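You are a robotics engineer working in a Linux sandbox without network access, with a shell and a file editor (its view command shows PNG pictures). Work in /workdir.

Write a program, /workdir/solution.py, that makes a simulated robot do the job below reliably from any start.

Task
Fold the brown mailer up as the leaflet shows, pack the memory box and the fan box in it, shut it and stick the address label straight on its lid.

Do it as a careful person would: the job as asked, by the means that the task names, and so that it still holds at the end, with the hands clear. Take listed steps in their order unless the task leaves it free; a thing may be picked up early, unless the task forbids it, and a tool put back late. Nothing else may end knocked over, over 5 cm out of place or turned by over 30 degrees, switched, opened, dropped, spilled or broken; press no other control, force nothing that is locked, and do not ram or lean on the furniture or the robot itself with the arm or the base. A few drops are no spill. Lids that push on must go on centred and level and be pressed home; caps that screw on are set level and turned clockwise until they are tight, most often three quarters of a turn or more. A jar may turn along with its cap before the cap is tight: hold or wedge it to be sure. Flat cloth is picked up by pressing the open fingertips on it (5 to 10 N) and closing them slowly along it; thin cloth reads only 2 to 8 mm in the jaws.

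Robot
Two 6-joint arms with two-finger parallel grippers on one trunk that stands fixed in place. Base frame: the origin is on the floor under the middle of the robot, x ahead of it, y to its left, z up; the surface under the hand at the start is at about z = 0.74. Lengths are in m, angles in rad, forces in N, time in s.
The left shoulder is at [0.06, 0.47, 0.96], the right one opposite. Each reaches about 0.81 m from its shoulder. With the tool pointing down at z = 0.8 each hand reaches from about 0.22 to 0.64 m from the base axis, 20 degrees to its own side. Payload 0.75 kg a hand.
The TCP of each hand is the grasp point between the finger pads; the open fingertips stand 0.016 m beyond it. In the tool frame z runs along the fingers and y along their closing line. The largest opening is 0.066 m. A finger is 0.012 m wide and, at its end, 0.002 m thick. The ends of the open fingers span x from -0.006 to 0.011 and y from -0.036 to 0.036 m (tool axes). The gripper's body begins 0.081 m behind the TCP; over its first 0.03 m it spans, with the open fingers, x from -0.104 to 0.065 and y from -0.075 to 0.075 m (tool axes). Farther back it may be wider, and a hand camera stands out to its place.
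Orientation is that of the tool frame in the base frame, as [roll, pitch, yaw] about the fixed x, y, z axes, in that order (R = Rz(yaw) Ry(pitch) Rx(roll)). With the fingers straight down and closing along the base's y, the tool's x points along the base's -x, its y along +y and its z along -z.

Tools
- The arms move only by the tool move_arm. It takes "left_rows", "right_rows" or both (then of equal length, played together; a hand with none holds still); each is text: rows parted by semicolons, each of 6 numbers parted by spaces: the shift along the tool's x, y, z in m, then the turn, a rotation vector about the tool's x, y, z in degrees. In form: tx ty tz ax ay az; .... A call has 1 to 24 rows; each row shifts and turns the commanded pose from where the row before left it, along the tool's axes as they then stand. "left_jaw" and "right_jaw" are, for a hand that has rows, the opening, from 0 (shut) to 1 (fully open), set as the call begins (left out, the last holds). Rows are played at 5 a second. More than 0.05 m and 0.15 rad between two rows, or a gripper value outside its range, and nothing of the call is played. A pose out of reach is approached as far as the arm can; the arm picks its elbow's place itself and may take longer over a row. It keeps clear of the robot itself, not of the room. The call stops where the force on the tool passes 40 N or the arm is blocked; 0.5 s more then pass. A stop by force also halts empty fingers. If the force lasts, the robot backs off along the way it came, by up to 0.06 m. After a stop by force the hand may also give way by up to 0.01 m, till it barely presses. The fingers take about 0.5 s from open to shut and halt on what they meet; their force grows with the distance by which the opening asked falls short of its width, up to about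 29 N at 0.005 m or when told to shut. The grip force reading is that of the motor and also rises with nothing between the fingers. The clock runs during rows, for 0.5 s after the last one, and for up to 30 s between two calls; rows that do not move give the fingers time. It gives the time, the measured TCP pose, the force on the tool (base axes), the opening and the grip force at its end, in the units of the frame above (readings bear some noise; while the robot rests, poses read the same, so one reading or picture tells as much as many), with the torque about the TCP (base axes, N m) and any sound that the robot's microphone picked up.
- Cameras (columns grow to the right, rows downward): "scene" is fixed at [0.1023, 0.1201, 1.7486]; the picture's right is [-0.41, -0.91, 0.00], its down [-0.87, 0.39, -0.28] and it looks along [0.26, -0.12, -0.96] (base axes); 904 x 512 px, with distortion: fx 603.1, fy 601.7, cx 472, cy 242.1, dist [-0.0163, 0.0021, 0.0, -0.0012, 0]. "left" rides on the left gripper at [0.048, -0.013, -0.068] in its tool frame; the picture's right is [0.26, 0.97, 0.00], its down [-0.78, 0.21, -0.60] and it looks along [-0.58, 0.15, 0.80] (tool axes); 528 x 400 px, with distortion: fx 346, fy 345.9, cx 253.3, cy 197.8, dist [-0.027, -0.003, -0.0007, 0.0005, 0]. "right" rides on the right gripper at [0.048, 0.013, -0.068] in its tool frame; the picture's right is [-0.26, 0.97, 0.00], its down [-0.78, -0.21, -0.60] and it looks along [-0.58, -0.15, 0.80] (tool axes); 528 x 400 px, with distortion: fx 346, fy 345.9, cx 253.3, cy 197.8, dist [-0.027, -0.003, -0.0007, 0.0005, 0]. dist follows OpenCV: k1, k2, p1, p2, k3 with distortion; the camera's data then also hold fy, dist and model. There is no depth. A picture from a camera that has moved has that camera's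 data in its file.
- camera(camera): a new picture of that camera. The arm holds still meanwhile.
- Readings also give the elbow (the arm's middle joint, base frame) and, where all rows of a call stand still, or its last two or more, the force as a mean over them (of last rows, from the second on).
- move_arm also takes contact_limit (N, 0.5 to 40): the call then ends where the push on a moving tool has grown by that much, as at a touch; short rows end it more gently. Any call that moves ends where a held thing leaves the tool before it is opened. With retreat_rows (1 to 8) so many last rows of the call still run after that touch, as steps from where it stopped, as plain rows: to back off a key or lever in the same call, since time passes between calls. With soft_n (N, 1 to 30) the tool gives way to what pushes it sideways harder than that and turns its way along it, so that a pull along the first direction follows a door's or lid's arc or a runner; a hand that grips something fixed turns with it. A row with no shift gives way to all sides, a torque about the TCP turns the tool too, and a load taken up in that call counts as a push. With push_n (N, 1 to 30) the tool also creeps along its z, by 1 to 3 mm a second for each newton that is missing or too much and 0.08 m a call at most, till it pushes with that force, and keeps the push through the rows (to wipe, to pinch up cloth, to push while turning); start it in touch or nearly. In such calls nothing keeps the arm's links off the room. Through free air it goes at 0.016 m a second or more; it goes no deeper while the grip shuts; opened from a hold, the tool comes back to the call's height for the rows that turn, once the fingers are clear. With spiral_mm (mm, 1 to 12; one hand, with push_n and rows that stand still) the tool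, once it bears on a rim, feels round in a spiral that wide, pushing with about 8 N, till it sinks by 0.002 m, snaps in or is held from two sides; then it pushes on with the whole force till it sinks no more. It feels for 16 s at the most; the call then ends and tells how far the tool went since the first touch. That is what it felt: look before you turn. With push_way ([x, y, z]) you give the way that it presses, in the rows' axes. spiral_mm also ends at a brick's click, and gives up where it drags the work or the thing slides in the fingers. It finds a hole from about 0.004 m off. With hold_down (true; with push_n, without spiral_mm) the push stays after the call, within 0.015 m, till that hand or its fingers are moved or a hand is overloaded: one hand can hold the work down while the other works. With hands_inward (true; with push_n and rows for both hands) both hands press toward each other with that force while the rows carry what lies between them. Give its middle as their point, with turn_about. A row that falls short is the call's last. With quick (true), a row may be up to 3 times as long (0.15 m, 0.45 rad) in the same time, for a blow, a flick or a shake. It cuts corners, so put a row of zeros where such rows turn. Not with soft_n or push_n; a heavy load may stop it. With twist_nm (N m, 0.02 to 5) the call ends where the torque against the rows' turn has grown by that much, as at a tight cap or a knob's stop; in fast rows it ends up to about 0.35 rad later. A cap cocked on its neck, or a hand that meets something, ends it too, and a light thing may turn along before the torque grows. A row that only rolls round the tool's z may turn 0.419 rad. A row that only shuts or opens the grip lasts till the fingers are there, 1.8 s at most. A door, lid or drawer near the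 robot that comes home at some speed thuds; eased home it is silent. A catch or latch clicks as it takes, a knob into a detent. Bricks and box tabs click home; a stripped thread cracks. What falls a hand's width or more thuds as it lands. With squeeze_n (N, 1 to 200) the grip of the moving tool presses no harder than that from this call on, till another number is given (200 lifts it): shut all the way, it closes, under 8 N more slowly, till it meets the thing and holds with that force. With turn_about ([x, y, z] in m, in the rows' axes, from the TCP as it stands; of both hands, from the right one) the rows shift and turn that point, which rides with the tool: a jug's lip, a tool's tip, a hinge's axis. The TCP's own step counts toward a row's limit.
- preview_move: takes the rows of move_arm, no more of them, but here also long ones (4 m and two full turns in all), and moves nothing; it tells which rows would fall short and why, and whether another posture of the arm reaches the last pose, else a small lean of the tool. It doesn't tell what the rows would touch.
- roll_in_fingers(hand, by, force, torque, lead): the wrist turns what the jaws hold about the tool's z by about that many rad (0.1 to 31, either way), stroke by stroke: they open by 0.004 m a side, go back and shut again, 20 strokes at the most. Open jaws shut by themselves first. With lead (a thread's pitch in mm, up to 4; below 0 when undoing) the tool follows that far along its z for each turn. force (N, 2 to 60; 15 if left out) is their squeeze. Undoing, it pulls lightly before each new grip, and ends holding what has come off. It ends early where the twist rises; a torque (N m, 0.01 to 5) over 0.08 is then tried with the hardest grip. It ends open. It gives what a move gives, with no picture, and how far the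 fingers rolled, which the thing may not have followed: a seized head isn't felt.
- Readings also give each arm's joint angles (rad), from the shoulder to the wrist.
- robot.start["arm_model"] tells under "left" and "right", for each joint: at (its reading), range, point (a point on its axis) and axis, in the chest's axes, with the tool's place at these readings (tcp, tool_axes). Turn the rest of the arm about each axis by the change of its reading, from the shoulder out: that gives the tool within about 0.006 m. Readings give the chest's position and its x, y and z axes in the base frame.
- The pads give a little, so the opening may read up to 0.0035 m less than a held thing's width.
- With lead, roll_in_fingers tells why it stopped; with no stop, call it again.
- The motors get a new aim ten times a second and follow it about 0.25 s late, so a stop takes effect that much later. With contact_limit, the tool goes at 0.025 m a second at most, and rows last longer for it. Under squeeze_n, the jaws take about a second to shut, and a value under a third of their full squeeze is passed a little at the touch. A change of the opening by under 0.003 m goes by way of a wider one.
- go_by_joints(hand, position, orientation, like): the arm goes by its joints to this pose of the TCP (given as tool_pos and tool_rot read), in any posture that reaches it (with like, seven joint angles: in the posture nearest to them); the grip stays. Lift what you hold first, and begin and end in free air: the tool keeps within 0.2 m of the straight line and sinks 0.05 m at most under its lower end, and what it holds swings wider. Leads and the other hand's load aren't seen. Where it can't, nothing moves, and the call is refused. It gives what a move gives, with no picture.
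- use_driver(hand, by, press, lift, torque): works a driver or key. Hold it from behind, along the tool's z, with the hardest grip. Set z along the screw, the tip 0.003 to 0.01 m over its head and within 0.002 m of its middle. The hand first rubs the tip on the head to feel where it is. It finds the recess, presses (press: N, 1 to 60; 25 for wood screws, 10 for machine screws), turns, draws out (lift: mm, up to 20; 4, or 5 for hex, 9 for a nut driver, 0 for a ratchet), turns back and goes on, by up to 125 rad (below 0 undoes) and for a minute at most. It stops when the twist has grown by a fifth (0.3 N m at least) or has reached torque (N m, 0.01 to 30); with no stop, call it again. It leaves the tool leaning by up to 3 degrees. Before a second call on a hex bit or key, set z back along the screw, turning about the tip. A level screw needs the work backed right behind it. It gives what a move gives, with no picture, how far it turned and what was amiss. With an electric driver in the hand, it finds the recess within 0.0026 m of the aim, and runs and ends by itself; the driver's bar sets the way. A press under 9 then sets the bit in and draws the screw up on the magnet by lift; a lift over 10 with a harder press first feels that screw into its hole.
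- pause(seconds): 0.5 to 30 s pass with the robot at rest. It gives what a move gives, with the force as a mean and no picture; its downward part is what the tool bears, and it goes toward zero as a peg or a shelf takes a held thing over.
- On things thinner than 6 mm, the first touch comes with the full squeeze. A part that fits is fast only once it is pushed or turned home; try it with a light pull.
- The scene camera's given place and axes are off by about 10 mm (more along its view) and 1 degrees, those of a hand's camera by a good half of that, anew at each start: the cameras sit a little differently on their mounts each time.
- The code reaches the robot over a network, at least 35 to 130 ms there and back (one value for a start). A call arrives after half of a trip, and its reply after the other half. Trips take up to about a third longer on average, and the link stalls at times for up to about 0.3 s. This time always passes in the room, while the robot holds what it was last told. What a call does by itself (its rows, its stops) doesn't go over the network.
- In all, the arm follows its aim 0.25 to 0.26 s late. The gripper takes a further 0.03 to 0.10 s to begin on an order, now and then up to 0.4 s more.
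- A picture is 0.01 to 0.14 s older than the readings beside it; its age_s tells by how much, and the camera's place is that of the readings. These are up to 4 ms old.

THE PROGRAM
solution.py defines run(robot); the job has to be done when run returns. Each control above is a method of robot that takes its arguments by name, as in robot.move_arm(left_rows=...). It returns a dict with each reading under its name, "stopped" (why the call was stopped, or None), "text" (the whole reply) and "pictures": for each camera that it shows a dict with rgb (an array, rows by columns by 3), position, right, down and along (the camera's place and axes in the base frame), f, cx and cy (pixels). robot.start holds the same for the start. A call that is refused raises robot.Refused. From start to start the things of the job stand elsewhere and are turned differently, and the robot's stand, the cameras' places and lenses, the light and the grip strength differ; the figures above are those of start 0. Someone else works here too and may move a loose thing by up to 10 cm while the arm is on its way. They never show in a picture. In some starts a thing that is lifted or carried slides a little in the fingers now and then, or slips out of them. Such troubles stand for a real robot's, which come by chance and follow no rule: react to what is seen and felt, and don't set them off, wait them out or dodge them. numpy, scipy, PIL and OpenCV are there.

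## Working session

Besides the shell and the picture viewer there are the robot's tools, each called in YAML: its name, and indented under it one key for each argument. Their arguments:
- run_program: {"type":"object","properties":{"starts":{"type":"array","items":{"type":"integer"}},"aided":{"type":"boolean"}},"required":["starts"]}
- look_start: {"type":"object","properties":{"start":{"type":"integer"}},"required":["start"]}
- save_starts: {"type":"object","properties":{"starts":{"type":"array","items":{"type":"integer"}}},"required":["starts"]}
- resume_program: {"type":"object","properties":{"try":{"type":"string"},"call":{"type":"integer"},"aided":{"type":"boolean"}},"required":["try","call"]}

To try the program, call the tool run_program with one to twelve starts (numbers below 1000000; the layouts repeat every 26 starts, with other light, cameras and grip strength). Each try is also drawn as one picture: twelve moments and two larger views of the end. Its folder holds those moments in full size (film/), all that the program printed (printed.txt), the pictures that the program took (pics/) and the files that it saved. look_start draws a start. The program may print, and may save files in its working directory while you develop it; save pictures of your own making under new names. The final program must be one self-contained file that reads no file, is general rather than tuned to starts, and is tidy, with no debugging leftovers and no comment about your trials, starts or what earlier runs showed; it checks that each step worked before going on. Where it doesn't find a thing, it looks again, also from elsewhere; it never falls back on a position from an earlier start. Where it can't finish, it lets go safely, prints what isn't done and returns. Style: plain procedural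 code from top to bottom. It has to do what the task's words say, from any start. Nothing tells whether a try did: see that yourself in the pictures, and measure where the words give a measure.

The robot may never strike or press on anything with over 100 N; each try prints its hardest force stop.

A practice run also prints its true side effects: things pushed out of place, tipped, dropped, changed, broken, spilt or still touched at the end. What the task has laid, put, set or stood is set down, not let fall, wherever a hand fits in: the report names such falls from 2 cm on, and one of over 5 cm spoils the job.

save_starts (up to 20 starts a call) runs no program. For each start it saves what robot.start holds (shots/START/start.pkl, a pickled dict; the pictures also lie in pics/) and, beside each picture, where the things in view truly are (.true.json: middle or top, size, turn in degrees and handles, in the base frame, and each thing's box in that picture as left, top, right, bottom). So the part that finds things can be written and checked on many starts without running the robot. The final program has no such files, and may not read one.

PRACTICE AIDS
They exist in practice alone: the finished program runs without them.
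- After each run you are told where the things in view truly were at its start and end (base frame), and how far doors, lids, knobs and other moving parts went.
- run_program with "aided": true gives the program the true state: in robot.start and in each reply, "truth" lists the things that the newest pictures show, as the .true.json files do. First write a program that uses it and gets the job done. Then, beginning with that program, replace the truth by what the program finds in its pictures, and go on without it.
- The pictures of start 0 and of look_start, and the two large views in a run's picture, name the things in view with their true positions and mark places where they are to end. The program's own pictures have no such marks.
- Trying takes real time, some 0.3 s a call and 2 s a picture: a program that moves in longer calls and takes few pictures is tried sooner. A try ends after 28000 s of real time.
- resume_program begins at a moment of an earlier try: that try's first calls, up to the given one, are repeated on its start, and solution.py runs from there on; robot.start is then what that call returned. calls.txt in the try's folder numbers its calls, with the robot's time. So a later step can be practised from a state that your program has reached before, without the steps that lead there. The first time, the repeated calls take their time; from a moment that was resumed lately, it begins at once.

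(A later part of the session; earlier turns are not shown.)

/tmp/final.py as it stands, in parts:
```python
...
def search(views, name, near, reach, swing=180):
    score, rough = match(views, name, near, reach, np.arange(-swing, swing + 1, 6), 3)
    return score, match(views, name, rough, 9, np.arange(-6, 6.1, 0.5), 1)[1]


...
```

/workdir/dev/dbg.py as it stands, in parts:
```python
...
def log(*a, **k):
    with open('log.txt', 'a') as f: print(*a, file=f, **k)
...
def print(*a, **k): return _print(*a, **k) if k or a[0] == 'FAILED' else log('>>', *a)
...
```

```bash
cd /workdir; awk '/MARK fold_left_side/{f=1} f' runs/074_start179/log.txt | grep -v "seen\|^  File\|^    " | cut -c1-200 | head -48; echo;  awk '/MARK fold_front/{f=1} f' runs/074_start181/log.txt | grep -v "seen\|^  File\|^    " | cut -c1-200 | head -60
```

```text
MARK fold_left_side 312 clock 671 cpu 35 pics 48
#330 look 0.85 0.8s moved (-0.6,-3.7,-0.1) err (0.4,-0.8,0.3)t0 
  #339 held r(-82,-5,74)e(-0,0,-2)F(-3,1,22)w49.9 lt=87 li=94
  #342 right back ear l(57,27,20)e(1,-2,1)F(2,-9,-4)w0.0 lt=91 li=89 rbe=143
#352 look 0.83 0.9s moved (-2.6,-0.9,0.0) err (-0.8,-2.2,0.3)t0 rbe=84/85 
  #354 right front ear l(60,-28,20)e(4,2,1)F(2,-1,3)w0.1 lt=95 li=85 rfe=147 rbe=85
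#364 look 0.87 0.8s moved (-0.1,0.6,0.2) err (-1.0,-1.6,0.4)t0 rfe=89/87 
MARK fold_right_ears 365 clock 804 cpu 39 pics 54
  #375 tipped l(147,-5,196)e(1,3,-0)F(-2,6,4)w8.8 M(103,8,122)t91 rfe=88 rbe=88
#387 look 0.74 1.8s moved (-3.2,0.5,0.4) err (-1.2,-1.6,0.8)t0 ro=42/43 ri=4/1 rw=-0/-1 
  #395 held r(-82,-6,73)e(-1,-0,-5)F(-0,-1,20)w49.6 rbe=84 ro=43
  #398 upright l(95,0,104)e(-5,0,1)F(4,-5,-1)w37.0 ro=90 rt=20 ri=12
  #399 top l(77,-0,69)e(-2,-0,5)F(-0,1,12)w37.7 rbe=89 rt=85
  !! 400 {'stopped': 'stopped in row 7 (left hand): the force on the tool passed its limit at 47 N (the readings are from after the '}
>> Trying again: stopped in row 7 (left hand): the force on the tool passed its limit at 47 N (the readings are from after the stop); the commanded pose is now the measured one
#409 look 0.70 1.7s moved (-44.1,1.0,-6.6) err (0.1,-1.2,0.1)t0 ro=52 ri=118 rw=-1 
#415 look 0.70 8.7s moved (-45.6,1.2,-6.2) err (-1.4,-1.2,0.5)t0 l=3/0 ro=51 ri=53 rw=0 
#433 look 0.63 0.4s moved (0.2,-1.3,-0.4) err (-0.8,-1.4,-0.0)t0 rt=-0/48 ri=53/1 BAD
#440 look 0.67 4.7s moved (0.3,-1.4,-0.4) err (-0.6,-1.5,-0.1)t0 l=2/0 rt=-0/48 ri=53/1 BAD
  #449 held r(-82,-4,73)e(-1,-1,-3)F(2,1,21)w50.0 rbe=84 ro=50 rt=48 ri=1
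  #452 upright l(72,0,84)e(-12,0,-0)F(1,-0,3)w37.5 rbe=90 ro=90 rt=70
  !! 453 {'stopped': 'stopped in row 9 (left hand): the force on the tool passed its limit at 46 N (the readings are from after the '}
>> Trying again: stopped in row 9 (left hand): the force on the tool passed its limit at 46 N (the readings are from after the stop); the commanded pose is now the measured one
#462 look 0.84 1.6s moved (-15.6,-1.6,-3.3) err (0.1,-0.7,0.6)t0 ro=53 ri=54 rw=2 
  #472 held r(-81,-4,73)e(1,-0,-3)F(-2,-2,21)w50.3 ro=82 rt=91
  #475 upright l(74,-1,84)e(-10,-1,-0)F(1,-1,3)w37.2 ro=90 rt=71
  !! 476 {'stopped': 'stopped in row 9 (left hand): the force on the tool passed its limit at 46 N (the readings are from after the '}
>> Trying again: stopped in row 9 (left hand): the force on the tool passed its limit at 46 N (the readings are from after the stop); the commanded pose is now the measured one
#485 look 0.83 1.6s moved (-5.8,-1.9,-1.4) err (-0.7,-1.4,0.2)t0 ro=54 ri=54 rw=-0/-1 
#503 look 0.73 0.4s moved (-1.3,-0.5,0.2) err (-0.9,-1.1,0.6)t0 rt=-1/53 ri=54/1 BAD
<run_path>.Failed: it did not work in several tries


MARK fold_front 164 clock 304 cpu 26 pics 32
  #168 ground tips z 6.3 -0.4 l(-208,2,3)e(-0,1,1)F(2,-3,4)w65.9 f=85
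  #171 slid tips z 8.7 1.8 l(-200,3,5)e(-1,2,2)F(-2,6,-4)w65.9
  #174 slid tips z 6.8 -0.2 l(-200,3,3)e(-0,2,1)F(-1,3,1)w65.9
  #177 there tips z 7.1 0.3 l(-199,-2,4)e(1,-2,-0)F(-1,-2,-3)w65.9 M(2,-1,1)t0
  #179 pressed tips z 1.9 -1.0 l(-194,-1,0)e(5,-1,-1)F(-7,3,22)w65.9 M(7,0,2)t0
  #181 pinched -1.6 tips z 1.9 -0.7 l(-193,-1,1)e(6,-1,-0)F(-7,3,21)w65.0 M(8,0,2)t0
  #182 raised l(-178,-2,29)e(7,-2,-0)F(-0,-3,20)w63.1 M(10,4,3)t0 li=54
#191 look 0.93 1.2s moved (9.7,4.4,2.5) err (0.2,-0.0,-0.1)t0 b=-0/-0 li=29/27 
  #194 caught l(-192,-14,40)e(-1,1,1)F(-3,3,-7)w1.8 lo=3 lt=6 li=45
  #196 pitched l(-192,76,84)e(-0,0,1)F(2,-8,3)w1.9 M(0,48,-1)t75 b=70 l=4 lo=-0
  #205 held r(205,-7,4)e(1,-2,-3)F(-10,6,21)w66.3 b=32 l=0 lo=4
#214 look 0.76 1.2s moved (0.8,0.4,-0.3) err (-0.6,0.2,-0.2)t0 b=31/31 li=29 
  #221 back l(-49,11,42)e(1,10,6)F(1,10,2)w0.1 r(206,-8,3)e(3,-3,-3)F(-5,3,25)w66.3 b=142 lbe=-13 lo=1 lt=1 li=27 rbe=-13
#232 look 0.74 0.8s moved (0.2,-4.3,1.2) err (-0.4,1.0,0.0)t0 b=85/84 li=27 rbe=-14/-1 BAD
MARK fold_back 233 clock 447 cpu 31 pics 38
  #236 left back ear l(-58,30,19)e(-2,0,-0)F(-1,4,-5)w0.0 b=77 lbe=144 rbe=-1
#245 look 0.84 0.8s moved (-0.0,-0.6,-0.1) err (-1.4,0.4,-0.1)t0 b=77/76 lbe=88/85 rbe=-14/-1 BAD
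#261 look 0.79 0.4s moved (0.3,-1.0,0.7) err (-1.0,0.4,0.4)t0 rbe=-14/-1 BAD
  #266 held r(206,-6,3)e(4,-2,-4)F(-13,-2,20)w66.3 M(3,-0,-0)t0 lbe=85
  #270 left front ear l(-58,-28,18)e(-2,2,-1)F(2,-5,4)w0.0 M(5,-1,1)t0 f=80 lfe=136
#281 look 0.85 0.8s moved (5.4,0.1,0.1) err (-0.1,0.2,-0.4)t0 f=81/80 lfe=90 rbe=-14/-1 BAD
MARK fold_left_ears 282 clock 562 cpu 34 pics 44
  #292 caught l(-190,-12,39)e(1,3,-0)F(-5,6,-4)w2.0 M(1,2,-1)t0 f=86 b=84 lfe=80 lt=6 li=45
  #294 swung l(-65,-15,110)e(-5,-0,1)F(-4,-5,3)w1.9 lfe=90 lbe=90 lo=90 li=33
  #298 left l(-121,-35,143)e(1,-1,-1)F(-2,6,-2)w23.9 lfe=80 lbe=85 lo=50 lt=1 li=28
#304 look 0.84 0.8s moved (0.8,0.7,0.0) err (-0.1,0.4,0.6)t0 f=82/82 b=84/83 lo=47 li=33 rbe=-14/-1 BAD
  #308 deep l(-117,-37,67)e(-4,1,1)F(-4,3,-1)w2.4 f=82 lfe=84 lo=69 lt=9 li=10
  #309 curled l(-116,-37,67)e(-0,1,2)F(-2,-4,7)w2.4 lt=55 li=14
  #313 left l(-131,-64,138)e(-1,-1,1)F(2,2,-4)w36.1 lfe=80 lo=50 lt=30 li=20
#319 look 0.69 1.7s moved (0.8,-1.3,-0.1) err (-0.2,-1.4,0.5)t0 lo=49 li=22 rbe=-14/-1 BAD
#325 look 0.73 7.4s moved (0.5,-0.8,-0.1) err (-0.4,-0.8,0.5)t0 f=81/80 b=83/83 lo=51 li=19/20 rbe=-14/-1 BAD
  #329 upright l(-98,1,87)e(7,1,-0)F(-2,3,-2)w37.8 lfe=89 lbe=89 lo=89 lt=33 li=26
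  #330 top l(-95,2,68)e(1,2,3)F(3,-1,7)w38.1 lt=69 li=47
  !! 332 {'stopped': 'stopped in row 6 (left hand): the held thing left the tool; the commanded pose is now the measured one'}
  #333 narrow l(-85,6,54)e(0,6,8)F(1,-0,6)w21.3 li=83
  #335 forked l(-76,3,27)e(1,3,6)F(-1,-0,3)w37.7 lt=66
  #337 pinched l(-89,3,28)e(1,3,5)F(3,-5,3)w8.2 li=114
  #339 drawn l(-89,4,20)e(2,4,7)F(1,-1,18)w8.5
  #341 pinched l(-89,3,29)e(1,3,5)F(2,-1,0)w8.1 lt=61 li=118 ro=-3
  #343 drawn l(-90,2,21)e(2,2,8)F(3,-6,23)w8.4
  #345 pinched l(-89,2,28)e(1,2,4)F(-1,2,-0)w8.2
  #347 drawn l(-90,2,22)e(2,2,9)F(3,-5,26)w8.2
#356 look 0.79 0.9s moved (-0.9,1.0,-0.1) err (-0.5,0.7,0.4)t0 lo=49 li=56 rbe=-14/-1 BAD
  #361 ridge l(-128,-7,60)e(6,2,2)F(-18,-2,19)w57.6 lo=55 lt=83 li=29 ro=-0
#369 look 0.85 1.5s moved (0.2,-0.0,-0.1) err (-1.2,0.1,0.3)t0 lo=52 li=43 rbe=-14/-1 BAD
  #371 again l(-78,0,65)e(-2,0,1)F(3,-5,1)w65.9 lfe=85 lbe=86 lo=73 lt=47 li=60
  #374 narrow l(-84,1,46)e(1,1,0)F(-1,-0,2)w19.1 lfe=90 lbe=89 lo=89 lt=64 li=96
  #376 forked l(-75,-1,22)e(2,-1,1)F(-1,-0,3)w37.9 li=90
  #378 pinched l(-88,-1,22)e(2,-1,-1)F(2,-6,2)w8.0 li=114
  #380 drawn l(-88,-0,16)e(3,-0,3)F(2,-1,19)w9.0
  #382 pinched l(-88,-1,23)e(2,-1,-1)F(1,3,-0)w8.1
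  #384 drawn l(-89,-1,18)e(3,-1,5)F(3,-5,24)w8.4 lt=67
  #386 pinched l(-88,-1,24)e(2,-1,0)F(0,3,-0)w8.0
  #388 drawn l(-89,-0,20)e(3,-0,7)F(2,-4,27)w7.9
#396 look 0.85 0.9s moved (0.1,0.9,0.0) err (-1.0,1.1,0.4)t0 lo=51 li=57 rbe=-14/-1 BAD
  #403 ridge l(-128,-8,60)e(5,1,1)F(-18,-1,20)w58.0 lfe=87 lo=52 lt=88 li=23
#411 look 0.79 1.4s moved (0.4,0.3,-0.1) err (-0.6,1.3,0.3)t0 lo=52 li=41/43 rbe=-14/-1 BAD
  #413 again l(-76,1,64)e(-0,1,-0)F(2,-6,1)w66.1 lbe=86 lo=75 lt=52 li=55
  #416 narrow l(-84,0,47)e(1,0,1)F(-1,0,4)w21.5 lbe=89 lo=89 lt=68 li=88
```

```bash
cd /workdir; cat > dev/roll.py <<'E'
import re,glob,sys
side=sys.argv[1]
for pat in sys.argv[2:]:
  for f in sorted(glob.glob('runs/%s_start*/log.txt'%pat)):
    st={}; out=[]; on=False
    for l in open(f):
        if ('MARK fold_left_ears' if side=='l' else 'MARK fold_right_ears') in l: on=True
        if ('MARK fold_left_side' if side=='l' else 'MARK fold_right_side') in l: break
        if l.startswith('  #'):
            for k,v in re.findall(r' (\w+)=(-?\d+)',l): st[k]=v
            w=l.split()[1]
            if on and w=='upright': out.append('f%s b%s'%(st.get('f'),st.get('b')))
            if on and w in('curled','upright','top','narrow','forked','pinched','drawn','ridge'):
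                e=re.search(r'e\((.*?)\)',l)[1].split(',')
                s='%s%s/%s'%(w[0],st.get(side+'t'),st.get(side+'i'))+('(%s,%s)'%(e[0],e[2]) if w in('top','narrow') else '')
                out.append(s)
                if w=='ridge': break
        if on and 'click' in l: out.append('CLICK%d'%l.count('click')); break
    if out: print(f[5:8],f[14:17].strip('/'),*out[:11], '...' if len(out)>11 else '', out[-1] if len(out)>11 else '')
E
python3 dev/roll.py l 068 071 074; python3 dev/roll.py r 071 074
```

```text
068 106 c55/11 f86 b90 u30/25 t72/45(-0,4) n91/58(0,6) f91/58 p69/111 CLICK2  
068 110 c50/17 f82 b89 u31/26 t70/46(1,2) n80/72(0,3) f80/72 p69/111 d78/103 p78/103 d78/103 CLICK2  
068 112 c52/17 f84 b86 u28/27 t69/48(-0,3) n86/66(-1,3) f86/66 p69/111 d79/102 p79/102 CLICK2  
068 79 c58/7 f86 b90 u35/23 t74/42(1,3) n88/62(0,4) f91/59 p70/110 CLICK2  
068 85 c54/15 f83 b90 u29/26 t74/46(-0,2) n89/63(-1,6) f93/55 p72/109 CLICK2  
068 91 c56/10 f82 b88 u35/26 t75/44(1,2) n83/75(-1,2) f83/67 p69/111 CLICK2  
068 92 c55/10 f83 b89 u30/25 t74/48(1,2) n87/65(0,4) f87/61 p69/111 CLICK2  
068 93 c60/7 f86 b87 u36/23 t79/41(1,3) n89/62(0,4) f92/58 p70/110 CLICK2  
068 94 c54/12 f86 b90 u29/26 t72/46(-0,3) n88/64(-1,3) f88/60 p73/108 CLICK2  
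068 96 c44/23 f86 b89 u23/28 t68/50(-1,3) n88/65(1,2) f88/61 p70/110 d80/100 CLICK2  
068 97 c49/21 f82 b90 u30/28 t72/48(0,2) n85/69(1,2) f85/66 p70/110 CLICK2  
071 133 c58/9 f86 b89 u36/24 t76/42(-0,2) n96/55(-1,2) f96/55 p83/84 d83/84 p71/109 CLICK2  
071 134 c54/14 f86 b85 u32/27 t70/47(0,2) n89/57(-1,8) f89/57 p68/112 CLICK2  
071 135 c55/11 f83 b90 u34/27 t74/47(1,2) n81/68(-0,7) f81/68 p70/111 CLICK2  
071 138 c54/11 f83 b90 u29/26 t73/46(1,2) n80/70(2,1) f80/70 p70/110 d78/102 p78/102 CLICK2  
071 139 c54/12 f84 b85 u35/27 t73/46(1,2) n86/68(0,2) f86/64 p70/110 CLICK2  
071 146 c54/12 f83 b90 u29/27 t69/48(1,2) n89/64(0,6) f94/55 p71/109 CLICK2  
071 147 c63/6 f87 b90 u38/21 t79/38(-1,2) n91/61(-1,4) f91/61 p71/109 CLICK2  
071 150 c55/8 f82 b85 u33/24 t75/46(0,2) n83/71(-0,2) f83/71 p70/110 CLICK2  
071 152 c46/22 f83 b86 u28/30 t73/51(2,2) n78/64(-0,9) f82/64 p69/111 CLICK2  
071 153 c54/16 f82 b90 u29/28 t68/51(1,3) n81/75(1,0) f81/70 p70/110 CLICK2  
071 155 c52/17 f81 b84 u33/29 t61/67(3,2) n70/87(0,5) f66/87 p66/112 d66/112 p66/116 d66/116  
074 156 c54/12 f83 b82 u29/26 t65/48(1,4) n79/71(0,6) f79/71 p69/111 d73/108 r89/23  
074 157 c61/8 f83 b90 u39/22 t71/45(2,3) n71/83(-1,5) f71/83 p68/112 d72/108 p72/108 d72/108 p72/108 ... CLICK2
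074 158 c57/12 f83 b90 u31/26 t75/48(2,3) n72/87(1,3) f72/83 p68/112 d68/112 p68/112 d68/112 p68/112 ... r84/28
074 165 c55/10 f82 b85 u30/25 t72/49(1,1) n83/71(-0,3) f83/67 p68/112 CLICK2  
074 166 c63/6 f81 b90 u41/21 t76/49(0,1) n76/81(-1,2) f76/81 p69/111 d69/111 p69/111 d69/111 p69/111 ... r94/19
074 167 c49/20 f83 b90 u30/30 t72/50(1,2) n82/71(1,4) f82/67 p69/111 CLICK2  
074 168 c52/16 f82 b90 u32/30 t64/51(1,3) n64/85(1,5) f64/85 p64/116 d64/116 p64/116 d64/116 p60/119 ... r89/23
074 177 c63/6 f83 b84 u39/21 t79/40(0,2) n88/66(-1,3) f88/63 p69/111 CLICK2  
074 178 c54/13 f83 b90 u29/28 t72/48(0,2) n90/66(0,2) f90/60 p68/112 CLICK2  
074 179 c47/20 f83 b88 u29/30 t68/51(-1,2) n83/64(-0,8) f83/64 p69/111 CLICK2  
074 180 c59/6 f83 b90 u37/23 t74/48(1,2) n87/66(0,2) f90/61 p70/110 CLICK2  
074 181 c55/14 f82 b84 u33/26 t69/47(1,3) n69/83(0,8) f66/83 p66/114 d66/114 p61/118 d61/118 p61/118 ... r83/29
071 133 f86 b89 u18/12 t91/12(0,2) f98/50 p79/91 d71/104 p71/110 CLICK2  
071 134 f86 b85 u16/11 t92/11(3,1) f92/58 p69/111 CLICK2  
071 135 f83 b84 u17/12 t92/12(-1,1) f95/54 p69/111 CLICK2  
071 138 f83 b84 u17/12 t93/12(-0,-0) f93/55 p70/110 CLICK2  
071 139 f84 b85 u18/12 t92/12(-0,1) f92/57 p68/112 CLICK2  
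071 146 f83 b87 u17/12 t97/12(1,1) f97/52 p69/111 CLICK2  
071 147 f83 b84 u15/12 t88/12(-0,3) f95/55 p68/112 CLICK2  
071 150 f82 b85 u17/12 t91/12(-2,1) f91/57 p69/111 CLICK2  
071 152 f83 b86 u12/10 t96/10(1,2) f96/58 p70/110 CLICK2  
071 153 f82 b87 u16/12 t96/12(1,2) f96/51 p69/111 CLICK2  
074 156 f83 b82 u16/12 t91/12(2,1) f91/59 p68/112 CLICK2  
074 158 f83 b86 u17/12 t93/12(1,2) f93/56 p70/110 CLICK2  
074 165 f82 b85 u15/11 t92/11(2,1) f92/60 p69/111 CLICK2  
074 166 f85 b90 u16/12 t92/12(2,1) f98/53 p70/110 CLICK2  
074 167 f83 b87 u13/10 t96/10(2,2) f96/54 p68/112 CLICK2  
074 168 f85 b86 u14/10 t94/10(2,1) f94/56 p68/112 CLICK2  
074 177 f83 b84 u19/12 t92/12(1,2) f92/59 p68/112 d79/101 p79/101 CLICK2  
074 178 f83 b86 u13/10 t90/10(2,2) f96/54 p69/111 CLICK2  
074 179 f83 b88 u20/12 t85/12(-2,5) f83 b88 u70/1 f83 b88 u71/1  
074 180 f83 b87 u18/12 t96/12(2,-1) f96/53 p70/111 CLICK2  
```

```bash
cd /workdir; diff <(sed -n '/^def nudge_walls/,/^def stands/p' runs/071_start133/solution.py) <(sed -n '/^def nudge_walls/,/^def stands/p' runs/074_start157/solution.py) | cut -c1-150 | grep -v '"""' | head -70; cat dev/part_1model.py | head -45; for s in 071_start135 071_start139 071_start146 071_start150 074_start165 074_start178 074_start166 074_start168 074_start156; do echo $s; grep -m1 " back l" runs/$s/log.txt | cut -c1-150;  grep -m4 " top l\| narrow l\| pinched l\| drawn l" runs/$s/log.txt | cut -c1-130; done
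```

```text
53,55c53,56
< def fork(side, u, z, outer=90):
<     return mailer['pose'] @ crease(side + ' outer', outer - 90) @ tool((SIDE[side] * u, 0, z), 90, 12, 90)
---
> def fork(side, u, z, outer=90, lean=0):
>     return (mailer['pose'] @ crease(side + ' outer', outer - 90) @ shift(SIDE[side] * u, 0, z)
>             @ turn((0, SIDE[side], 0), lean) @ tool((0, 0, 0), 90, 12, 90))
73a75,96
> def press_ridge(side):
>     T = placed(side + ' outer') @ crease(side + ' outer', -90) @ tool((SIDE[side] * 88.5, -8, 71), 90 - 90 * SIDE[side])
>     travel(L, behind(T, 30), 58)
>     settle(L, behind(T, 11))
>     move(L, behind(aim(L), -11), step=3)
>     move(L, *[aim(L)] * 3, press=22 * T[:3, 2])
>     tell('ridge', [L])
>     wait(5)
>     move(L, behind(T, 30), step=8, press=0 * UP)
> 
> 
> def push_upright(side):
>     outer = creases[side + ' outer']
>     path = [fork(side, 72, 66, outer, 18), *[fork(side, 65, 68, angle, 18) for angle in np.linspace(outer, 90, 9)]]
>     travel(L, behind(path[0], 45), 66, path)
>     move(L, *path, fork(side, 76, 64, 90, 18), step=7)
>     tell('again', [L])
>     grip(L, 38)
> 
> 
76c99
<     outer, curl = creases[side + ' outer'], creases[side + ' top'] + creases[side + ' inner']
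---
>     curl = creases[side + ' top'] + creases[side + ' inner']
80,83c103,105
<         path = [fork(side, 80, 61, angle) for angle in np.linspace(outer, 90, 9)]
<         travel(L, behind(path[0], 45), 38, path)
<         move(L, *path, step=9)
<         tell('again', [L])
---
>         press_ridge(side)
>         look(side + ' outer', side + ' inner')
>         push_upright(side)
94c116
<     for u, squeeze in ((91, 15), (92, 20)):
---
>     for u, squeeze in ((91, 15), (92, 20), (92, 27)):
102c124
<         if squeeze < 20:
---
>         if squeeze < 27:


# ---------------------------------------------------------------- the mailer

def both_halves(half):
    return half + [(-u, v) for u, v in half[::-1]]


# Each panel: the panel it hangs on, a point of its crease, the way it leads out, its outline on the flat blank.
PANELS = {
    'floor': (None, (0, 0), 0, both_halves([(93.3, -56.5), (93.3, 56.5)])),
    'front': ('floor', (0, -56.5), -90,
              both_halves([(3, -114.3), (8.3, -117.8), (10.8, -124.5), (90, -124.5), (90, -56.5)])),
    'back': ('floor', (0, 56.5), 90, both_halves([(90, 56.5), (90, 124.7)])),
    'lid': ('back', (0, 124.7), 90, both_halves([(82, 124.7), (82, 234)])),
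    'tuck': ('lid', (0, 234), 90,
             both_halves([(77.2, 234), (77.2, 277), (75.7, 284), (71.5, 290.5), (65, 294.8), (58, 296.3)]))}
for side, sign in SIDE.items():
    ear = [(90, 59.5), (139.5, 59.5), (142.5, 62.5), (142.5, 106.4), (118, 120.6), (90, 122.5)]
    for name, parent, outline in (
            ('front ear', 'front', [(u, -v) for u, v in ear[::-1]]),
            ('back ear', 'back', ear),
            ('outer', 'floor', [(93.3, -58), (161.3, -58), (161.3, 58), (93.3, 58)]),
            ('top', side + ' outer', [(161.3, -54), (168.1, -53.7), (168.1, 53.7), (161.3, 54)]),
            ('inner', side + ' top', [(168.1, -53.7), (234, -50.8), (234, 50.8), (168.1, 53.7)]),
            ('wing', 'lid', [(82, 127), (92, 128.6), (102, 133), (112.1, 140.4), (122.1, 150.4), (133.5, 164),
                             (141.5, 175), (141.5, 207.3), (82, 228.4)])):
        PANELS[side + ' ' + name] = (parent, (sign * outline[0][0], 0), 90 - 90 * sign,
                                     [(sign * u, v) for u, v in outline[::sign]])
SLABS = {name: solid(outline, 0, 3) for name, (*_, outline) in PANELS.items()}
FLAT = dict.fromkeys(PANELS, 0.)


@lru_cache(maxsize=999)
def crease(name, angle):
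    _, point, out, _ = PANELS[name]
    return turn((sin(out), -cos(out), 0), angle, (*point, 1.5))


def panel(angles, name):
    """Takes points of the flat blank to where they lie in the mailer's frame with the creases at these angles."""
    parent = PANELS[name][0]
    return np.eye(4) if parent is None else panel(angles, parent) @ crease(name, angles[name])


071_start135
  #203 back l(-53,13,42)e(-3,4,7)F(-6,-5,22)w0.1 r(207,-6,4)e(7,-1,-5)F(-2,3,19)w65.9 M(2,7,-2)t0 b=145 lbe=-16 lt=1 li=28 rbe=-16
  #310 top l(-96,1,66)e(1,1,2)F(2,-1,7)w38.3 lo=86 lt=74 li=47
  #313 narrow l(-85,5,53)e(-0,5,7)F(0,0,6)w20.8 lt=81 li=68
  #317 pinched l(-89,4,27)e(1,4,4)F(4,-7,3)w8.0 lo=90 lt=70 li=111
  #319 drawn l(-89,5,22)e(2,5,9)F(3,-5,24)w8.7 M(3,1,-0)t0 lt=81 li=99
071_start139
  #266 back l(-52,18,39)e(-2,9,3)F(0,5,11)w0.0 r(209,-5,5)e(4,-3,-4)F(-4,1,17)w66.1 b=142 lbe=-10 lo=0 lt=1 li=28 rbe=-10
  #367 top l(-95,2,66)e(1,2,2)F(1,-0,7)w38.2 lo=86 lt=73 li=46
  #369 narrow l(-85,2,48)e(0,2,2)F(0,-1,6)w21.6 lo=89 lt=86 li=68
  #373 pinched l(-90,1,22)e(0,1,-1)F(2,-5,2)w8.0 lt=70 li=110
  #375 drawn l(-90,1,16)e(1,1,3)F(2,-2,19)w9.0 lt=81 li=100
071_start146
  #244 back l(-53,9,42)e(-3,-0,7)F(-6,-8,27)w0.0 r(207,-2,4)e(4,-2,-2)F(-6,4,19)w65.9 M(2,4,-1)t0 b=145 lbe=-17 lo=0 lt=1 li=28 rbe=-17
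  #350 top l(-95,3,67)e(1,3,2)F(1,-1,7)w38.1 lo=84 lt=69 li=48
  #353 narrow l(-85,5,52)e(0,5,6)F(-1,2,4)w19.8 lo=90 lt=89 li=64
  #357 pinched l(-90,4,27)e(-0,4,4)F(0,-1,1)w8.6 b=87 lt=71 li=109
  #359 drawn l(-90,4,20)e(1,4,7)F(1,1,17)w8.7 lt=81 li=100
071_start150
  #236 back l(-54,13,43)e(-4,4,7)F(-5,-2,20)w0.0 r(207,-4,3)e(8,-2,-7)F(-5,3,18)w66.5 M(1,7,-2)t0 b=144 lbe=-15 lo=0 lt=1 li=27 rbe=-15
  #338 top l(-96,2,66)e(0,2,2)F(1,-1,8)w38.0 lo=86 lt=75 li=46
  #340 narrow l(-85,3,48)e(-0,3,2)F(-1,2,5)w21.2 lt=83 li=71
  #344 pinched l(-90,-0,22)e(0,-0,-1)F(2,-7,3)w8.3 lo=90 lt=70 li=110
  #346 drawn l(-90,0,16)e(1,0,3)F(2,-3,19)w9.0 lt=81 li=100
074_start165
  #217 back l(-54,9,43)e(-4,-0,8)F(-6,-7,26)w0.0 r(206,0,3)e(3,-3,-5)F(-7,2,24)w65.9 M(1,3,-1)t0 b=144 lbe=-14 lo=0 lt=1 li=28 rbe=-14
  #323 top l(-95,2,66)e(1,2,1)F(1,-1,6)w38.2 lo=86 lt=72 li=49
  #325 narrow l(-85,4,49)e(-0,4,3)F(-0,2,7)w21.8 lt=83 li=71
  #329 pinched l(-89,1,22)e(1,1,-1)F(2,-5,2)w8.2 lo=90 lt=68 li=112
  #331 drawn l(-90,2,19)e(1,2,6)F(3,-4,26)w8.8 lt=81 li=99
074_start178
  #211 back l(-54,9,42)e(-4,-0,6)F(-7,-9,30)w0.0 r(207,2,5)e(6,-1,-7)F(-6,2,24)w65.8 M(2,6,-1)t0 b=146 lbe=-18 lo=0 lt=1 li=28 rbe=-18
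  #314 top l(-95,3,67)e(0,3,2)F(1,1,6)w38.3 lo=85 lt=72 li=48
  #316 narrow l(-85,3,48)e(0,3,2)F(-0,0,5)w19.2 lfe=92 lo=90 lt=90 li=66
  #320 pinched l(-90,0,22)e(0,0,-1)F(2,-5,1)w8.2 b=86 lt=68 li=112
  #322 drawn l(-90,2,16)e(1,2,3)F(3,-0,21)w8.9 lt=81 li=100
074_start166
  #260 back l(-55,12,42)e(-5,3,7)F(-5,-7,27)w0.0 r(205,-6,4)e(5,-2,-4)F(-9,3,24)w65.9 M(2,8,-2)t0 b=145 lbe=-17 lt=1 li=27 rbe=-17
  #363 top l(-96,2,65)e(0,2,1)F(2,-1,7)w38.3 lt=76 li=49
  #365 narrow l(-86,3,48)e(-1,3,2)F(-1,0,8)w21.8 li=81
  #369 pinched l(-92,0,22)e(-2,0,-1)F(2,-5,1)w8.5 lt=69 li=111
  #371 drawn l(-92,1,20)e(-1,1,7)F(4,-10,31)w8.5
074_start168
  #251 back l(-53,9,42)e(-3,-0,6)F(-6,-7,25)w0.1 r(207,-8,4)e(6,-2,-5)F(-6,3,24)w66.2 M(2,5,-1)t0 b=145 lbe=-16 lo=0 lt=1 li=28 rbe=-8
  #356 top l(-95,0,68)e(1,0,3)F(2,0,8)w38.0 lo=84 lt=64 li=51
  #359 narrow l(-84,2,51)e(1,2,5)F(1,-3,4)w23.6 b=86 lo=88 li=85
  #363 pinched l(-88,3,27)e(2,3,4)F(2,-4,3)w8.3 li=116
  #365 drawn l(-89,4,22)e(2,4,9)F(3,-1,23)w8.7
074_start156
  #225 back l(-52,11,42)e(-2,10,6)F(-0,10,2)w0.3 r(205,-2,5)e(3,-3,-3)F(-4,2,25)w65.8 b=141 lbe=-10 lt=1 li=28 rbe=-10
  #330 top l(-95,3,69)e(1,3,4)F(1,1,6)w38.1 lo=83 lt=65 li=48
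  #332 narrow l(-85,4,52)e(0,4,6)F(1,1,7)w21.5 lo=89 lt=79 li=71
  #336 pinched l(-90,1,24)e(0,1,1)F(2,-4,1)w8.2 lt=69 li=111
  #338 drawn l(-90,2,16)e(1,2,3)F(3,-0,18)w8.6 lt=73 li=108
```

```bash
cd /workdir; grep -B3 -A6 "right hand): force" runs/074_start156/log.txt | cut -c1-170 | head -14; grep -h " held r" runs/074*/log.txt | grep "r(20" | sed 's/.*F(\(.*\))w.*/\1/' | awk -F, '{printf "%d ", sqrt($1*$1+$2*$2+$3*$3)}'; echo; for s in 168 177; do awk '/MARK make_room/{f=1} /MARK fold_front/{f=0} f' runs/074_start$s/log.txt | grep "there\|pressed\|pinched\|raised\|look\|>>" | cut -c1-150; done
```

```text
24 23 24 21 19 23 24 23 26 27 23 24 21 26 24 28 21 23 21 24 23 23 23 24 23 
#105 look 0.94 1.3s moved (-0.5,0.9,1.6) err (0.7,0.1,-0.4)t0 f=-1/0 
  #116 there tips z 0.3 6.7 l(-34,-86,4)e(-1,-0,-1)F(1,4,-4)w65.7 M(-0,7,-1)t0
  #118 pressed tips z -0.8 2.1 l(-37,-87,1)e(-2,3,-0)F(2,-3,23)w65.7 M(-0,8,-1)t0
  #121 pinched -1.0 tips z 0.0 1.9 l(-36,-85,1)e(-1,5,1)F(-3,-9,24)w63.4 M(-0,8,-1)t0
  #122 raised l(-37,-70,24)e(-2,5,-5)F(-2,-5,9)w50.1 M(-0,8,-1)t0
#131 look 0.94 1.3s moved (1.0,7.3,-0.4) err (0.1,-0.4,0.3)t0 f=-0/0 
  #142 there tips z 0.6 7.2 l(-34,-86,4)e(-1,1,-1)F(1,4,-4)w66.2 M(0,6,-0)t0
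  #144 pressed tips z -1.0 1.9 l(-35,-87,0)e(-0,2,-0)F(3,-4,25)w66.2 M(0,7,-0)t0
  #147 pinched -1.0 tips z -0.1 1.9 l(-36,-85,1)e(-1,5,1)F(-1,-9,23)w62.7 M(0,7,-0)t0
  #148 raised l(-36,-70,23)e(-1,5,-6)F(-0,-5,9)w48.7 M(0,7,-0)t0
#158 look 0.95 1.3s moved (0.7,7.5,-0.6) err (0.3,0.0,-0.3)t0 f=0/1 
  #168 there tips z 0.8 7.2 l(-35,-89,4)e(-1,-2,-1)F(-3,-6,2)w65.7 M(-0,3,0)t0
  #170 pressed tips z -0.9 2.0 l(-37,-88,1)e(-2,2,-0)F(2,-5,24)w65.5 M(-0,4,-1)t0
  #172 pinched -1.6 tips z -0.4 1.8 l(-37,-87,1)e(-2,3,0)F(-3,-9,25)w65.1 M(-0,4,-1)t0
  #173 raised l(-37,-71,29)e(-2,4,-0)F(-3,-6,20)w64.8 M(1,7,-1)t0 f=55
#182 look 0.95 1.7s moved (1.7,6.6,-0.9) err (0.6,-0.3,-0.2)t0 f=28/28 
#199 look 0.94 0.8s moved (-0.1,2.0,1.0) err (0.2,-0.1,0.5)t0 f=86/85 
#122 look 0.95 1.3s moved (-2.8,-8.8,-0.9) err (0.4,0.6,-0.3)t0 f=-0/0 
  #133 there tips z 2.7 9.6 l(-35,-85,6)e(-1,2,0)F(1,5,-5)w66.1 M(-0,6,-1)t0
  #135 pressed tips z 0.2 3.2 l(-37,-89,2)e(-2,1,-0)F(1,-6,21)w65.3 M(-1,6,-1)t0
  #137 pinched -1.6 tips z 0.6 3.0 l(-37,-86,2)e(-2,3,0)F(1,-7,19)w60.0 M(-1,6,-1)t0
  #138 raised l(-37,-72,24)e(-2,3,-6)F(-0,-5,8)w49.1 M(-1,6,-1)t0
#147 look 0.95 1.4s moved (-1.7,7.7,-0.9) err (-0.1,0.4,-0.2)t0 f=-0/0 
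  #158 there tips z 2.0 8.7 l(-36,-84,5)e(-1,1,-0)F(-1,6,-5)w66.0 M(-0,8,-1)t0
  #160 pressed tips z 0.1 3.3 l(-36,-89,2)e(-1,1,-0)F(0,-4,23)w66.0 M(-0,8,-1)t0
  #163 pinched -1.0 tips z 1.1 3.2 l(-36,-85,2)e(-1,4,1)F(-1,-7,20)w60.1 M(-0,8,-1)t0
  #164 raised l(-35,-72,25)e(-0,3,-6)F(-1,-5,9)w49.3 M(-0,8,-1)t0
#173 look 0.94 1.3s moved (0.4,9.8,-0.8) err (-0.1,-0.0,-0.0)t0 f=-1/0 
  #184 there tips z 2.1 8.0 l(-32,-84,5)e(-0,-6,-1)F(-1,-7,2)w66.0 M(1,7,0)t0
  #186 pressed tips z 0.0 3.0 l(-35,-88,2)e(0,1,-0)F(3,-2,18)w65.2 M(1,7,0)t0
  #188 pinched -1.6 tips z 0.9 3.2 l(-35,-86,2)e(0,3,1)F(1,-5,17)w60.7 M(1,7,0)t0
  #189 raised l(-34,-73,24)e(1,2,-6)F(1,-5,10)w49.7 M(0,6,0)t0
#198 look 0.95 1.4s moved (0.6,6.9,-0.0) err (0.7,-0.2,-0.0)t0 f=-0/0 
  #210 there tips z 0.5 5.4 l(-35,-90,3)e(-1,-12,-3)F(-0,-12,3)w66.1
  #212 pressed tips z 0.4 3.1 l(-35,-90,2)e(-0,-1,-0)F(-0,-9,23)w65.6
  #214 pinched -1.6 tips z 1.0 2.9 l(-35,-90,2)e(-0,-1,0)F(1,-14,26)w65.4
  #215 raised l(-35,-76,31)e(0,-1,0)F(-1,-14,19)w64.9 f=55
#224 look 0.95 0.8s moved (-0.1,0.4,-0.1) err (0.6,0.2,-0.2)t0 f=28/28 
#240 look 0.90 0.8s moved (1.0,2.1,-0.1) err (0.3,-0.0,-0.2)t0 f=87/86 
```

```bash
cd /workdir; grep -B3 -A6 "Trying again" runs/074_start156/log.txt | cut -c1-190 | head -14; grep -h "Trying again" runs/07[14]*/log.txt runs/068*/log.txt | sed 's/[0-9]\+/N/g' | cut -c1-90 | sort | uniq -c; cat dev/part_4find.py dev/part_5boxes.py
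```

```text
  #336 pinched l(-90,1,24)e(0,1,1)F(2,-4,1)w8.2 lt=69 li=111
  #338 drawn l(-90,2,16)e(1,2,3)F(3,-0,18)w8.6 lt=73 li=108
  !! 340 {'stopped': 'stopped in row 1 (right hand): the force on the tool passed its limit at 40 N (the readings are from after the'}
>> Trying again: stopped in row 1 (right hand): the force on the tool passed its limit at 40 N (the readings are from after the stop); the commanded pose is now the measured one
#349 look 0.83 1.3s moved (-1.3,0.3,-0.3) err (-0.9,0.5,-0.4)t0 lo=52 li=54/64 rbe=-14/-1 BAD
  #350 held r(211,-5,4)e(5,1,-1)F(-2,-1,17)w65.8 M(5,-1,0)t0 lfe=82 lo=51 lt=44 li=64
  #357 ridge l(-127,-4,59)e(6,2,-3)F(-15,-2,17)w57.4 M(6,-0,0)t0 lfe=86 lt=89 li=23
#365 look 0.84 1.4s moved (6.7,0.7,0.1) err (0.4,0.8,-0.3)t0 lo=51 li=38 rbe=-14/-1 BAD
  #367 again l(-77,1,65)e(-1,1,1)F(2,-4,2)w66.3 lo=76 lt=52 li=52
  #370 narrow l(-86,3,48)e(-1,3,2)F(-1,1,5)w19.3 lfe=91 lbe=90 lo=90 lt=73 li=86
     19 >> Trying again: stopped in row N (left hand): the force on the tool passed its limit at N
      1 >> Trying again: stopped in row N (right hand): the force on the tool passed its limit at 
      2 >> Trying again: the fan box is not where it was
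      2 >> Trying again: the fan box slipped in the fingers
      7 >> Trying again: the fingers do not get round the memory box
     10 >> Trying again: the left arm does not reach
      2 >> Trying again: the left hand finds no free way
      1 >> Trying again: the mailer is not seen
      1 >> Trying again: the memory box is not in the hand
      2 >> Trying again: the memory box is not where it was
      8 >> Trying again: the memory box slipped in the fingers
      1 >> Trying again: the right hand finds no free way
      2 >> Trying again: the side wall is not in the hand


# ---------------------------------------------------------------- learning the arms' errors on the flat blank

SPREAD = np.array([5] * 3 + [0.01] * 3 + [0.04] * 6 + [4] * 3 + [0.005] * 2)


def sight(view):
    """Finds the camera's pose over the blank from one picture, with weights that tell how sure it is."""
    def moved(x):
        return make(C[:3, 3] + x[:3], spin(x[3:] / 200) @ C[:3, :3])

    C = inv(match([view], 'blank', mailer['pose'], 90, np.arange(-12, 13, 3), 6)[1]) @ camera(view)
    for reach in (20, 16, 12, 7, 4, 3, 2):
        pairs = edges(view, inv(C), FLAT, reach)
        fit = least_squares(lambda x: np.r_[misfit(view, inv(moved(x)), FLAT, pairs), x * reach / 90], np.zeros(6),
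                            loss='soft_l1', f_scale=reach / 8, max_nfev=12)
        C = moved(fit.x)
    doubt = 4 * np.linalg.inv(fit.jac.T @ fit.jac) + 0.04 * np.eye(6)
    view.update(over=C, weights=np.linalg.cholesky(np.linalg.inv(doubt)).T)
    log('%d/%d' % (np.sum(np.abs(fit.fun) < 1), view['sought']), end=' '); keep('sight', [view])
    return np.sum(np.abs(fit.fun) < 1) > max(70, 0.6 * view['sought'])


def fit_errors(views):
    """Takes on the arms' errors and the blank's pose that agree best with the sightings; tells how far each is off."""
    def residuals(x):
        errors, M = {L: x[3:20] * SPREAD, R: x[20:] * SPREAD}, inv(mailer['pose'] @ spot(*x[:3]))
        parts = [x[:3] / 200, x[3:]]
        for view in views:
            C = M @ camera(view, errors[view['hand']])
            parts.append(view['weights'] @ np.r_[(C - view['over'])[:3, 3], 200 * spin_of(C @ inv(view['over']))])
        return np.concatenate(parts)

    fit = least_squares(residuals, np.r_[0, 0, 0, arm[L]['errors'] / SPREAD, arm[R]['errors'] / SPREAD], max_nfev=12)
    arm[L]['errors'], arm[R]['errors'] = fit.x[3:20] * SPREAD, fit.x[20:] * SPREAD
    mailer['pose'] = mailer['pose'] @ spot(*fit.x[:3])
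    return np.linalg.norm(fit.fun[37:].reshape(-1, 6), axis=1)


def varied_views(hand, count):
    """Poses that show much of the blank, with the joints as unlike as can be; the steepest view comes first."""
    options = viewpoints(hand, apply(mailer['pose'], np.vstack(list(SLABS.values()))), (330, 500 if hand == L else 680), 55, 90)
    if not options:
        raise Failed('the %s hand finds no place to look at the blank from' % hand)
    joints = np.array([q for _, q in options]) * (2, 2, 2, 1.5, 1.5, 0.7)
    chosen = [np.argmin([(T @ mount(hand))[2, 2] for T, _ in options])]
    while len(chosen) < count:
        chosen.append(np.linalg.norm(joints[:, None] - joints[chosen], axis=2).min(1).argmax())
    return [options[i][0] for i in chosen[:1] + sorted(chosen[1:], key=lambda i: joints[i, 5])]


def area(x, y, half):
    return solid([(x + a, y + b) for a in np.linspace(-half, half, 5) for b in np.linspace(-half, half, 5)], 0)


def find_blank():
    views = []
    for x, y in ((430, 320), (430, 200), (430, 450), (540, 320), (330, 320), (430, 60)):
        views.append(view_of(L, area(x, y, 260), (470, 540), 15))
        for chosen in (views[-1:], views):
            mailer['pose'] = match(chosen, 'blank', spot(420, 300, 0), 300, np.arange(0, 360, 4), 8)[1]
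            if sight(views[-1]):
                fit_errors(views[-1:])
                return
    raise Failed('the blank is not seen')


def calibrate():
    for _ in range(3):
        park(R)
        find_blank()
        views = []
        for hand in (L, R):
            park(OTHER[hand])
            for T in varied_views(hand, 10):
                view = view_from(hand, T)
                if sight(view):
                    views.append(view)
                    if sum(view['hand'] == hand for view in views) < 3:
                        fit_errors(views)
        while min(sum(view['hand'] == hand for view in views) for hand in arm) >= 7:
            off = fit_errors(views)
            log('  off', off)
            if off.max() < 7:
                return views
            views.pop(off.argmax())
    raise Failed('the pictures of the blank do not agree')


# ---------------------------------------------------------------- finding the other things

BOXES = ('memory box', 'fan box')
SHAPES = {'memory box': skin((-70, 70), (-23, 23), (0, 17)),
          'fan box': skin((-48, 48), (-26, 26), (0, 22)),
          'feeder': skin((-60, 60), (-33, 85), (0, 75)),
          'leaflet': np.r_[solid(oblong(-210, 210, 0, 195), 0), solid(oblong(-210, 210, 130, 195), 265)]}
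things = {}


def note(name, pose):
    things[name] = pose
    obstacles[name] = hull(apply(pose, SHAPES[name]))


def find_leaflet(views):
    """The leaflet's foot gives its distance and turn; its leaning sheet, how far it reaches to the sides."""
    _, foot = match(views, 'leaflet', things['table'] @ spot(40, -240, -90), (18, 75), np.arange(-15, 15.1, 1.5), 3)
    score, sheet = match(views, 'leaflet', foot @ turn((1, 0, 0), 62), (54, 15), [0], 3)
    return score, foot @ shift((inv(foot) @ sheet)[0, 3], 0, 0)


def survey(*names):
    """Looks over the table until all these things are found."""
    names = list(names)
    for hand, places in ((R, [(470, 60), (450, -90), (420, -240)]), (L, [(440, 100), (430, 260), (400, 450)]),
                         (R, [(330, 0), (540, -60), (330, -220), (500, -340)])):
        park(OTHER[hand])
        places = places + (things['table'][:2, 3] - (500, 130)) / 2
        views = [view_of(hand, area(x, y, 170), (380, 450), 15) for x, y in places]
        for name in names[:]:
            score, pose = find_leaflet(views) if name == 'leaflet' else search(views, name, spot(430, places[1][1], 0), 360)
            seen_thing(name, score, pose, views)
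            if score > LOOKS[name][1]:
                note(name, pose)
                names.remove(name)
        if not names:
            return
    raise Failed('not found: ' + ', '.join(names))


def locate(hand, name):
    """Looks straight down on a thing; tells whether it still lies where it was thought to."""
    park(OTHER[hand])
    before = things[name]
    view = view_of(hand, apply(before, 1.3 * SHAPES[name]), (230, 280), 8)
    score, pose = search([view], name, before, 40, 30)
    seen_thing(name, score, pose, [view])
    if score > LOOKS[name][1]:
        note(name, pose)
        return apart(before, pose) < 25
    survey(name)
    return False


def find_mailer():
    views = calibrate()
    score, things['table'] = match(views, 'table', spot(500, 160, 0), 140, np.arange(-6, 7), 5)
    log('table %.2f' % score, xyw(things['table']))
    if score < LOOKS['table'][1]:
        raise Failed('the edges of the table are not seen')
    obstacles['beyond'] = hull(apply(things['table'], solid(oblong(-62, 300, 545, 800), 0, 125)))
    obstacles['wall'] = hull(apply(things['table'], solid(oblong(255, 600, -900, 900), -100, 900)))
    inside = silhouette(views[0], inv(views[0]['over']), FLAT) * views[0]['seen'] > 0
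    mailer['brown'] = np.median(views[0]['brown'][inside])
    mailer['frame'] = shrunk(views[3])


def find_things():
    survey(*SHAPES)


# ---------------------------------------------------------------- carrying the boxes

def easy(hand, T, name):
    return posture(hand, T)[4] > 0 and ease(hand, [behind(T, 45), T], 66, [name, 'other arm']) > 2


# Where a box is hard to get at, the jaws may stand a little turned or leaning; they bring it into line as they shut.
SLANTS = [np.eye(4), turn(UP, 10), turn(UP, -10), *[shift(0, 0, 3) @ turn((1, 0, 0), lean, (0, 0, 10)) for lean in (7, -7)],
          turn(UP, 20), turn(UP, -20)]
HOLDS = [tool((along, 0, 6), roll, tilt) for along in (0, 18, -18) for tilt in (0, 15, -15, 32, -32, 48, -48) for roll in (0, 180)]
MIDDLE = spot(310, 30, 0)


def grasps(hand, name, pose, holds=HOLDS, slants=SLANTS):
    """The ways in which a hand can take a box across its width: the box's slant, and the hand in the box's frame."""
    return ((slant, hold) for slant in slants for hold in holds if easy(hand, pose @ slant @ hold, name))


def packing_hold(name, pose):
    """A hold that fits into the tray and keeps the left arm well off the upright lid, if there is one."""
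    return next((hold for _, hold in grasps(L, name, pose, HOLDS[:6], SLANTS[:1])
                 if min(map(clearances(L, [posture(L, pose @ hold)]).get, ('lid', 'tuck'))) > 28), None)


def confirm(hand, name, pose, within):
    """Checks in the hand's own picture that a box is where it is thought to be."""
    views, turns = [picture(hand)], np.arange(-6, 7, 2)
    score, seen = match(views, name, pose, (30, 4), turns, 2)
    seen_thing(name, score, seen, views, pose)
    return score > max(0.13, 0.7 * match(views, name, pose, 30, turns, 2)[0]) and apart(pose, seen) < within


def in_hand(hand, name):
    return abs(width(hand) - np.ptp(SHAPES[name][:, 1])) < 5


def take_box(hand, name, slant, hold):
    T = things[name] @ slant @ hold
    travel(hand, behind(T, 45), 66)
    if not confirm(hand, name, things[name], 15):
        raise Failed('the %s is not where it was' % name)
    settle(hand, behind(T, 27), 1.5)
    move(hand, behind(aim(hand), -27), step=7)
    if apply(inv(T), where(hand)[:3, 3])[2] < -7:
        raise Failed('the fingers do not get round the ' + name)
    settle(hand, T, 2)
    grip(hand, 0)
    tell('took ' + name, [hand])
    if not in_hand(hand, name):
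        raise Failed('the %s is not in the hand' % name)
    move(hand, above(T, 22), step=8)
    arm[hand]['load'] = apply(inv(hold), SHAPES[name])


def set_down(hand, name, hold, place):
    arm[hand]['load'] = np.zeros((0, 3))
    note(name, above(level(place), place[2, 3]))
    settle(hand, above(place @ hold, 6))
    move(hand, above(aim(hand), -6), step=3)
    tell('set ' + name, [hand])
    grip(hand, width(hand) + 8)
    move(hand, behind(aim(hand), 45), step=12)


def bring_box(hand, name, slant, hold, pose, exactly=False):
    """Takes a box through the air to a pose. If it does not get there it is laid back, to be taken afresh."""
    lying = things[name]
    take_box(hand, name, slant, hold)
    with suppress(Failed):
        travel(hand, pose @ hold)
        if in_hand(hand, name) and (not exactly or confirm(hand, name, where(hand) @ inv(hold), 10)):
            return
    if in_hand(hand, name):
        travel(hand, above(lying @ slant @ hold, 30))
        set_down(hand, name, hold, lying @ slant)
        note(name, lying)
    raise Failed('the %s slipped in the fingers' % name)


def free_places(name):
    """Places on the table where a box keeps off all else, beginning with those that both hands reach best."""
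    taken = [planes for key, planes in obstacles.items() if key != name]
    taken += [planes @ inv(placed(key)) for key, planes in BODIES.items()]
    grid = [(x, y) for x in range(250, 580, 15) for y in range(-330, 160, 15)]
    for x, y in sorted(grid, key=lambda p: apart(shift(*p, 0), MIDDLE)):
        for yaw in (90, 60, 120, 30, 150, 0):
            points = apply(spot(x, y, yaw), SHAPES[name])
            on_table = np.all(np.abs(apply(inv(things['table']), points))[:, :2] < TABLE_HALF)
            if on_table and all(outside(points, planes).min() > 22 for planes in taken):
                yield spot(x, y, yaw)


def shift_box(hand, name, suits):
    """Lays a box at the first free place that suits and that the hand can bring it to; tells whether there is one."""
    if any(grasps(hand, name, things[name])) and not locate(hand, name):
        return True
    ways = list(grasps(hand, name, things[name]))
    ways = [way for i, way in enumerate(ways) if not any(way[1] is hold for _, hold in ways[:i])]
    for place in filter(suits, islice(free_places(name), 600 if ways else 0)):
        for (slant, hold), end in product(ways, (place, place @ turn(UP, 180))):
            if easy(hand, end @ hold, name):
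                bring_box(hand, name, slant, hold, above(end, 22))
                set_down(hand, name, hold, end)
                return True
    return False
```

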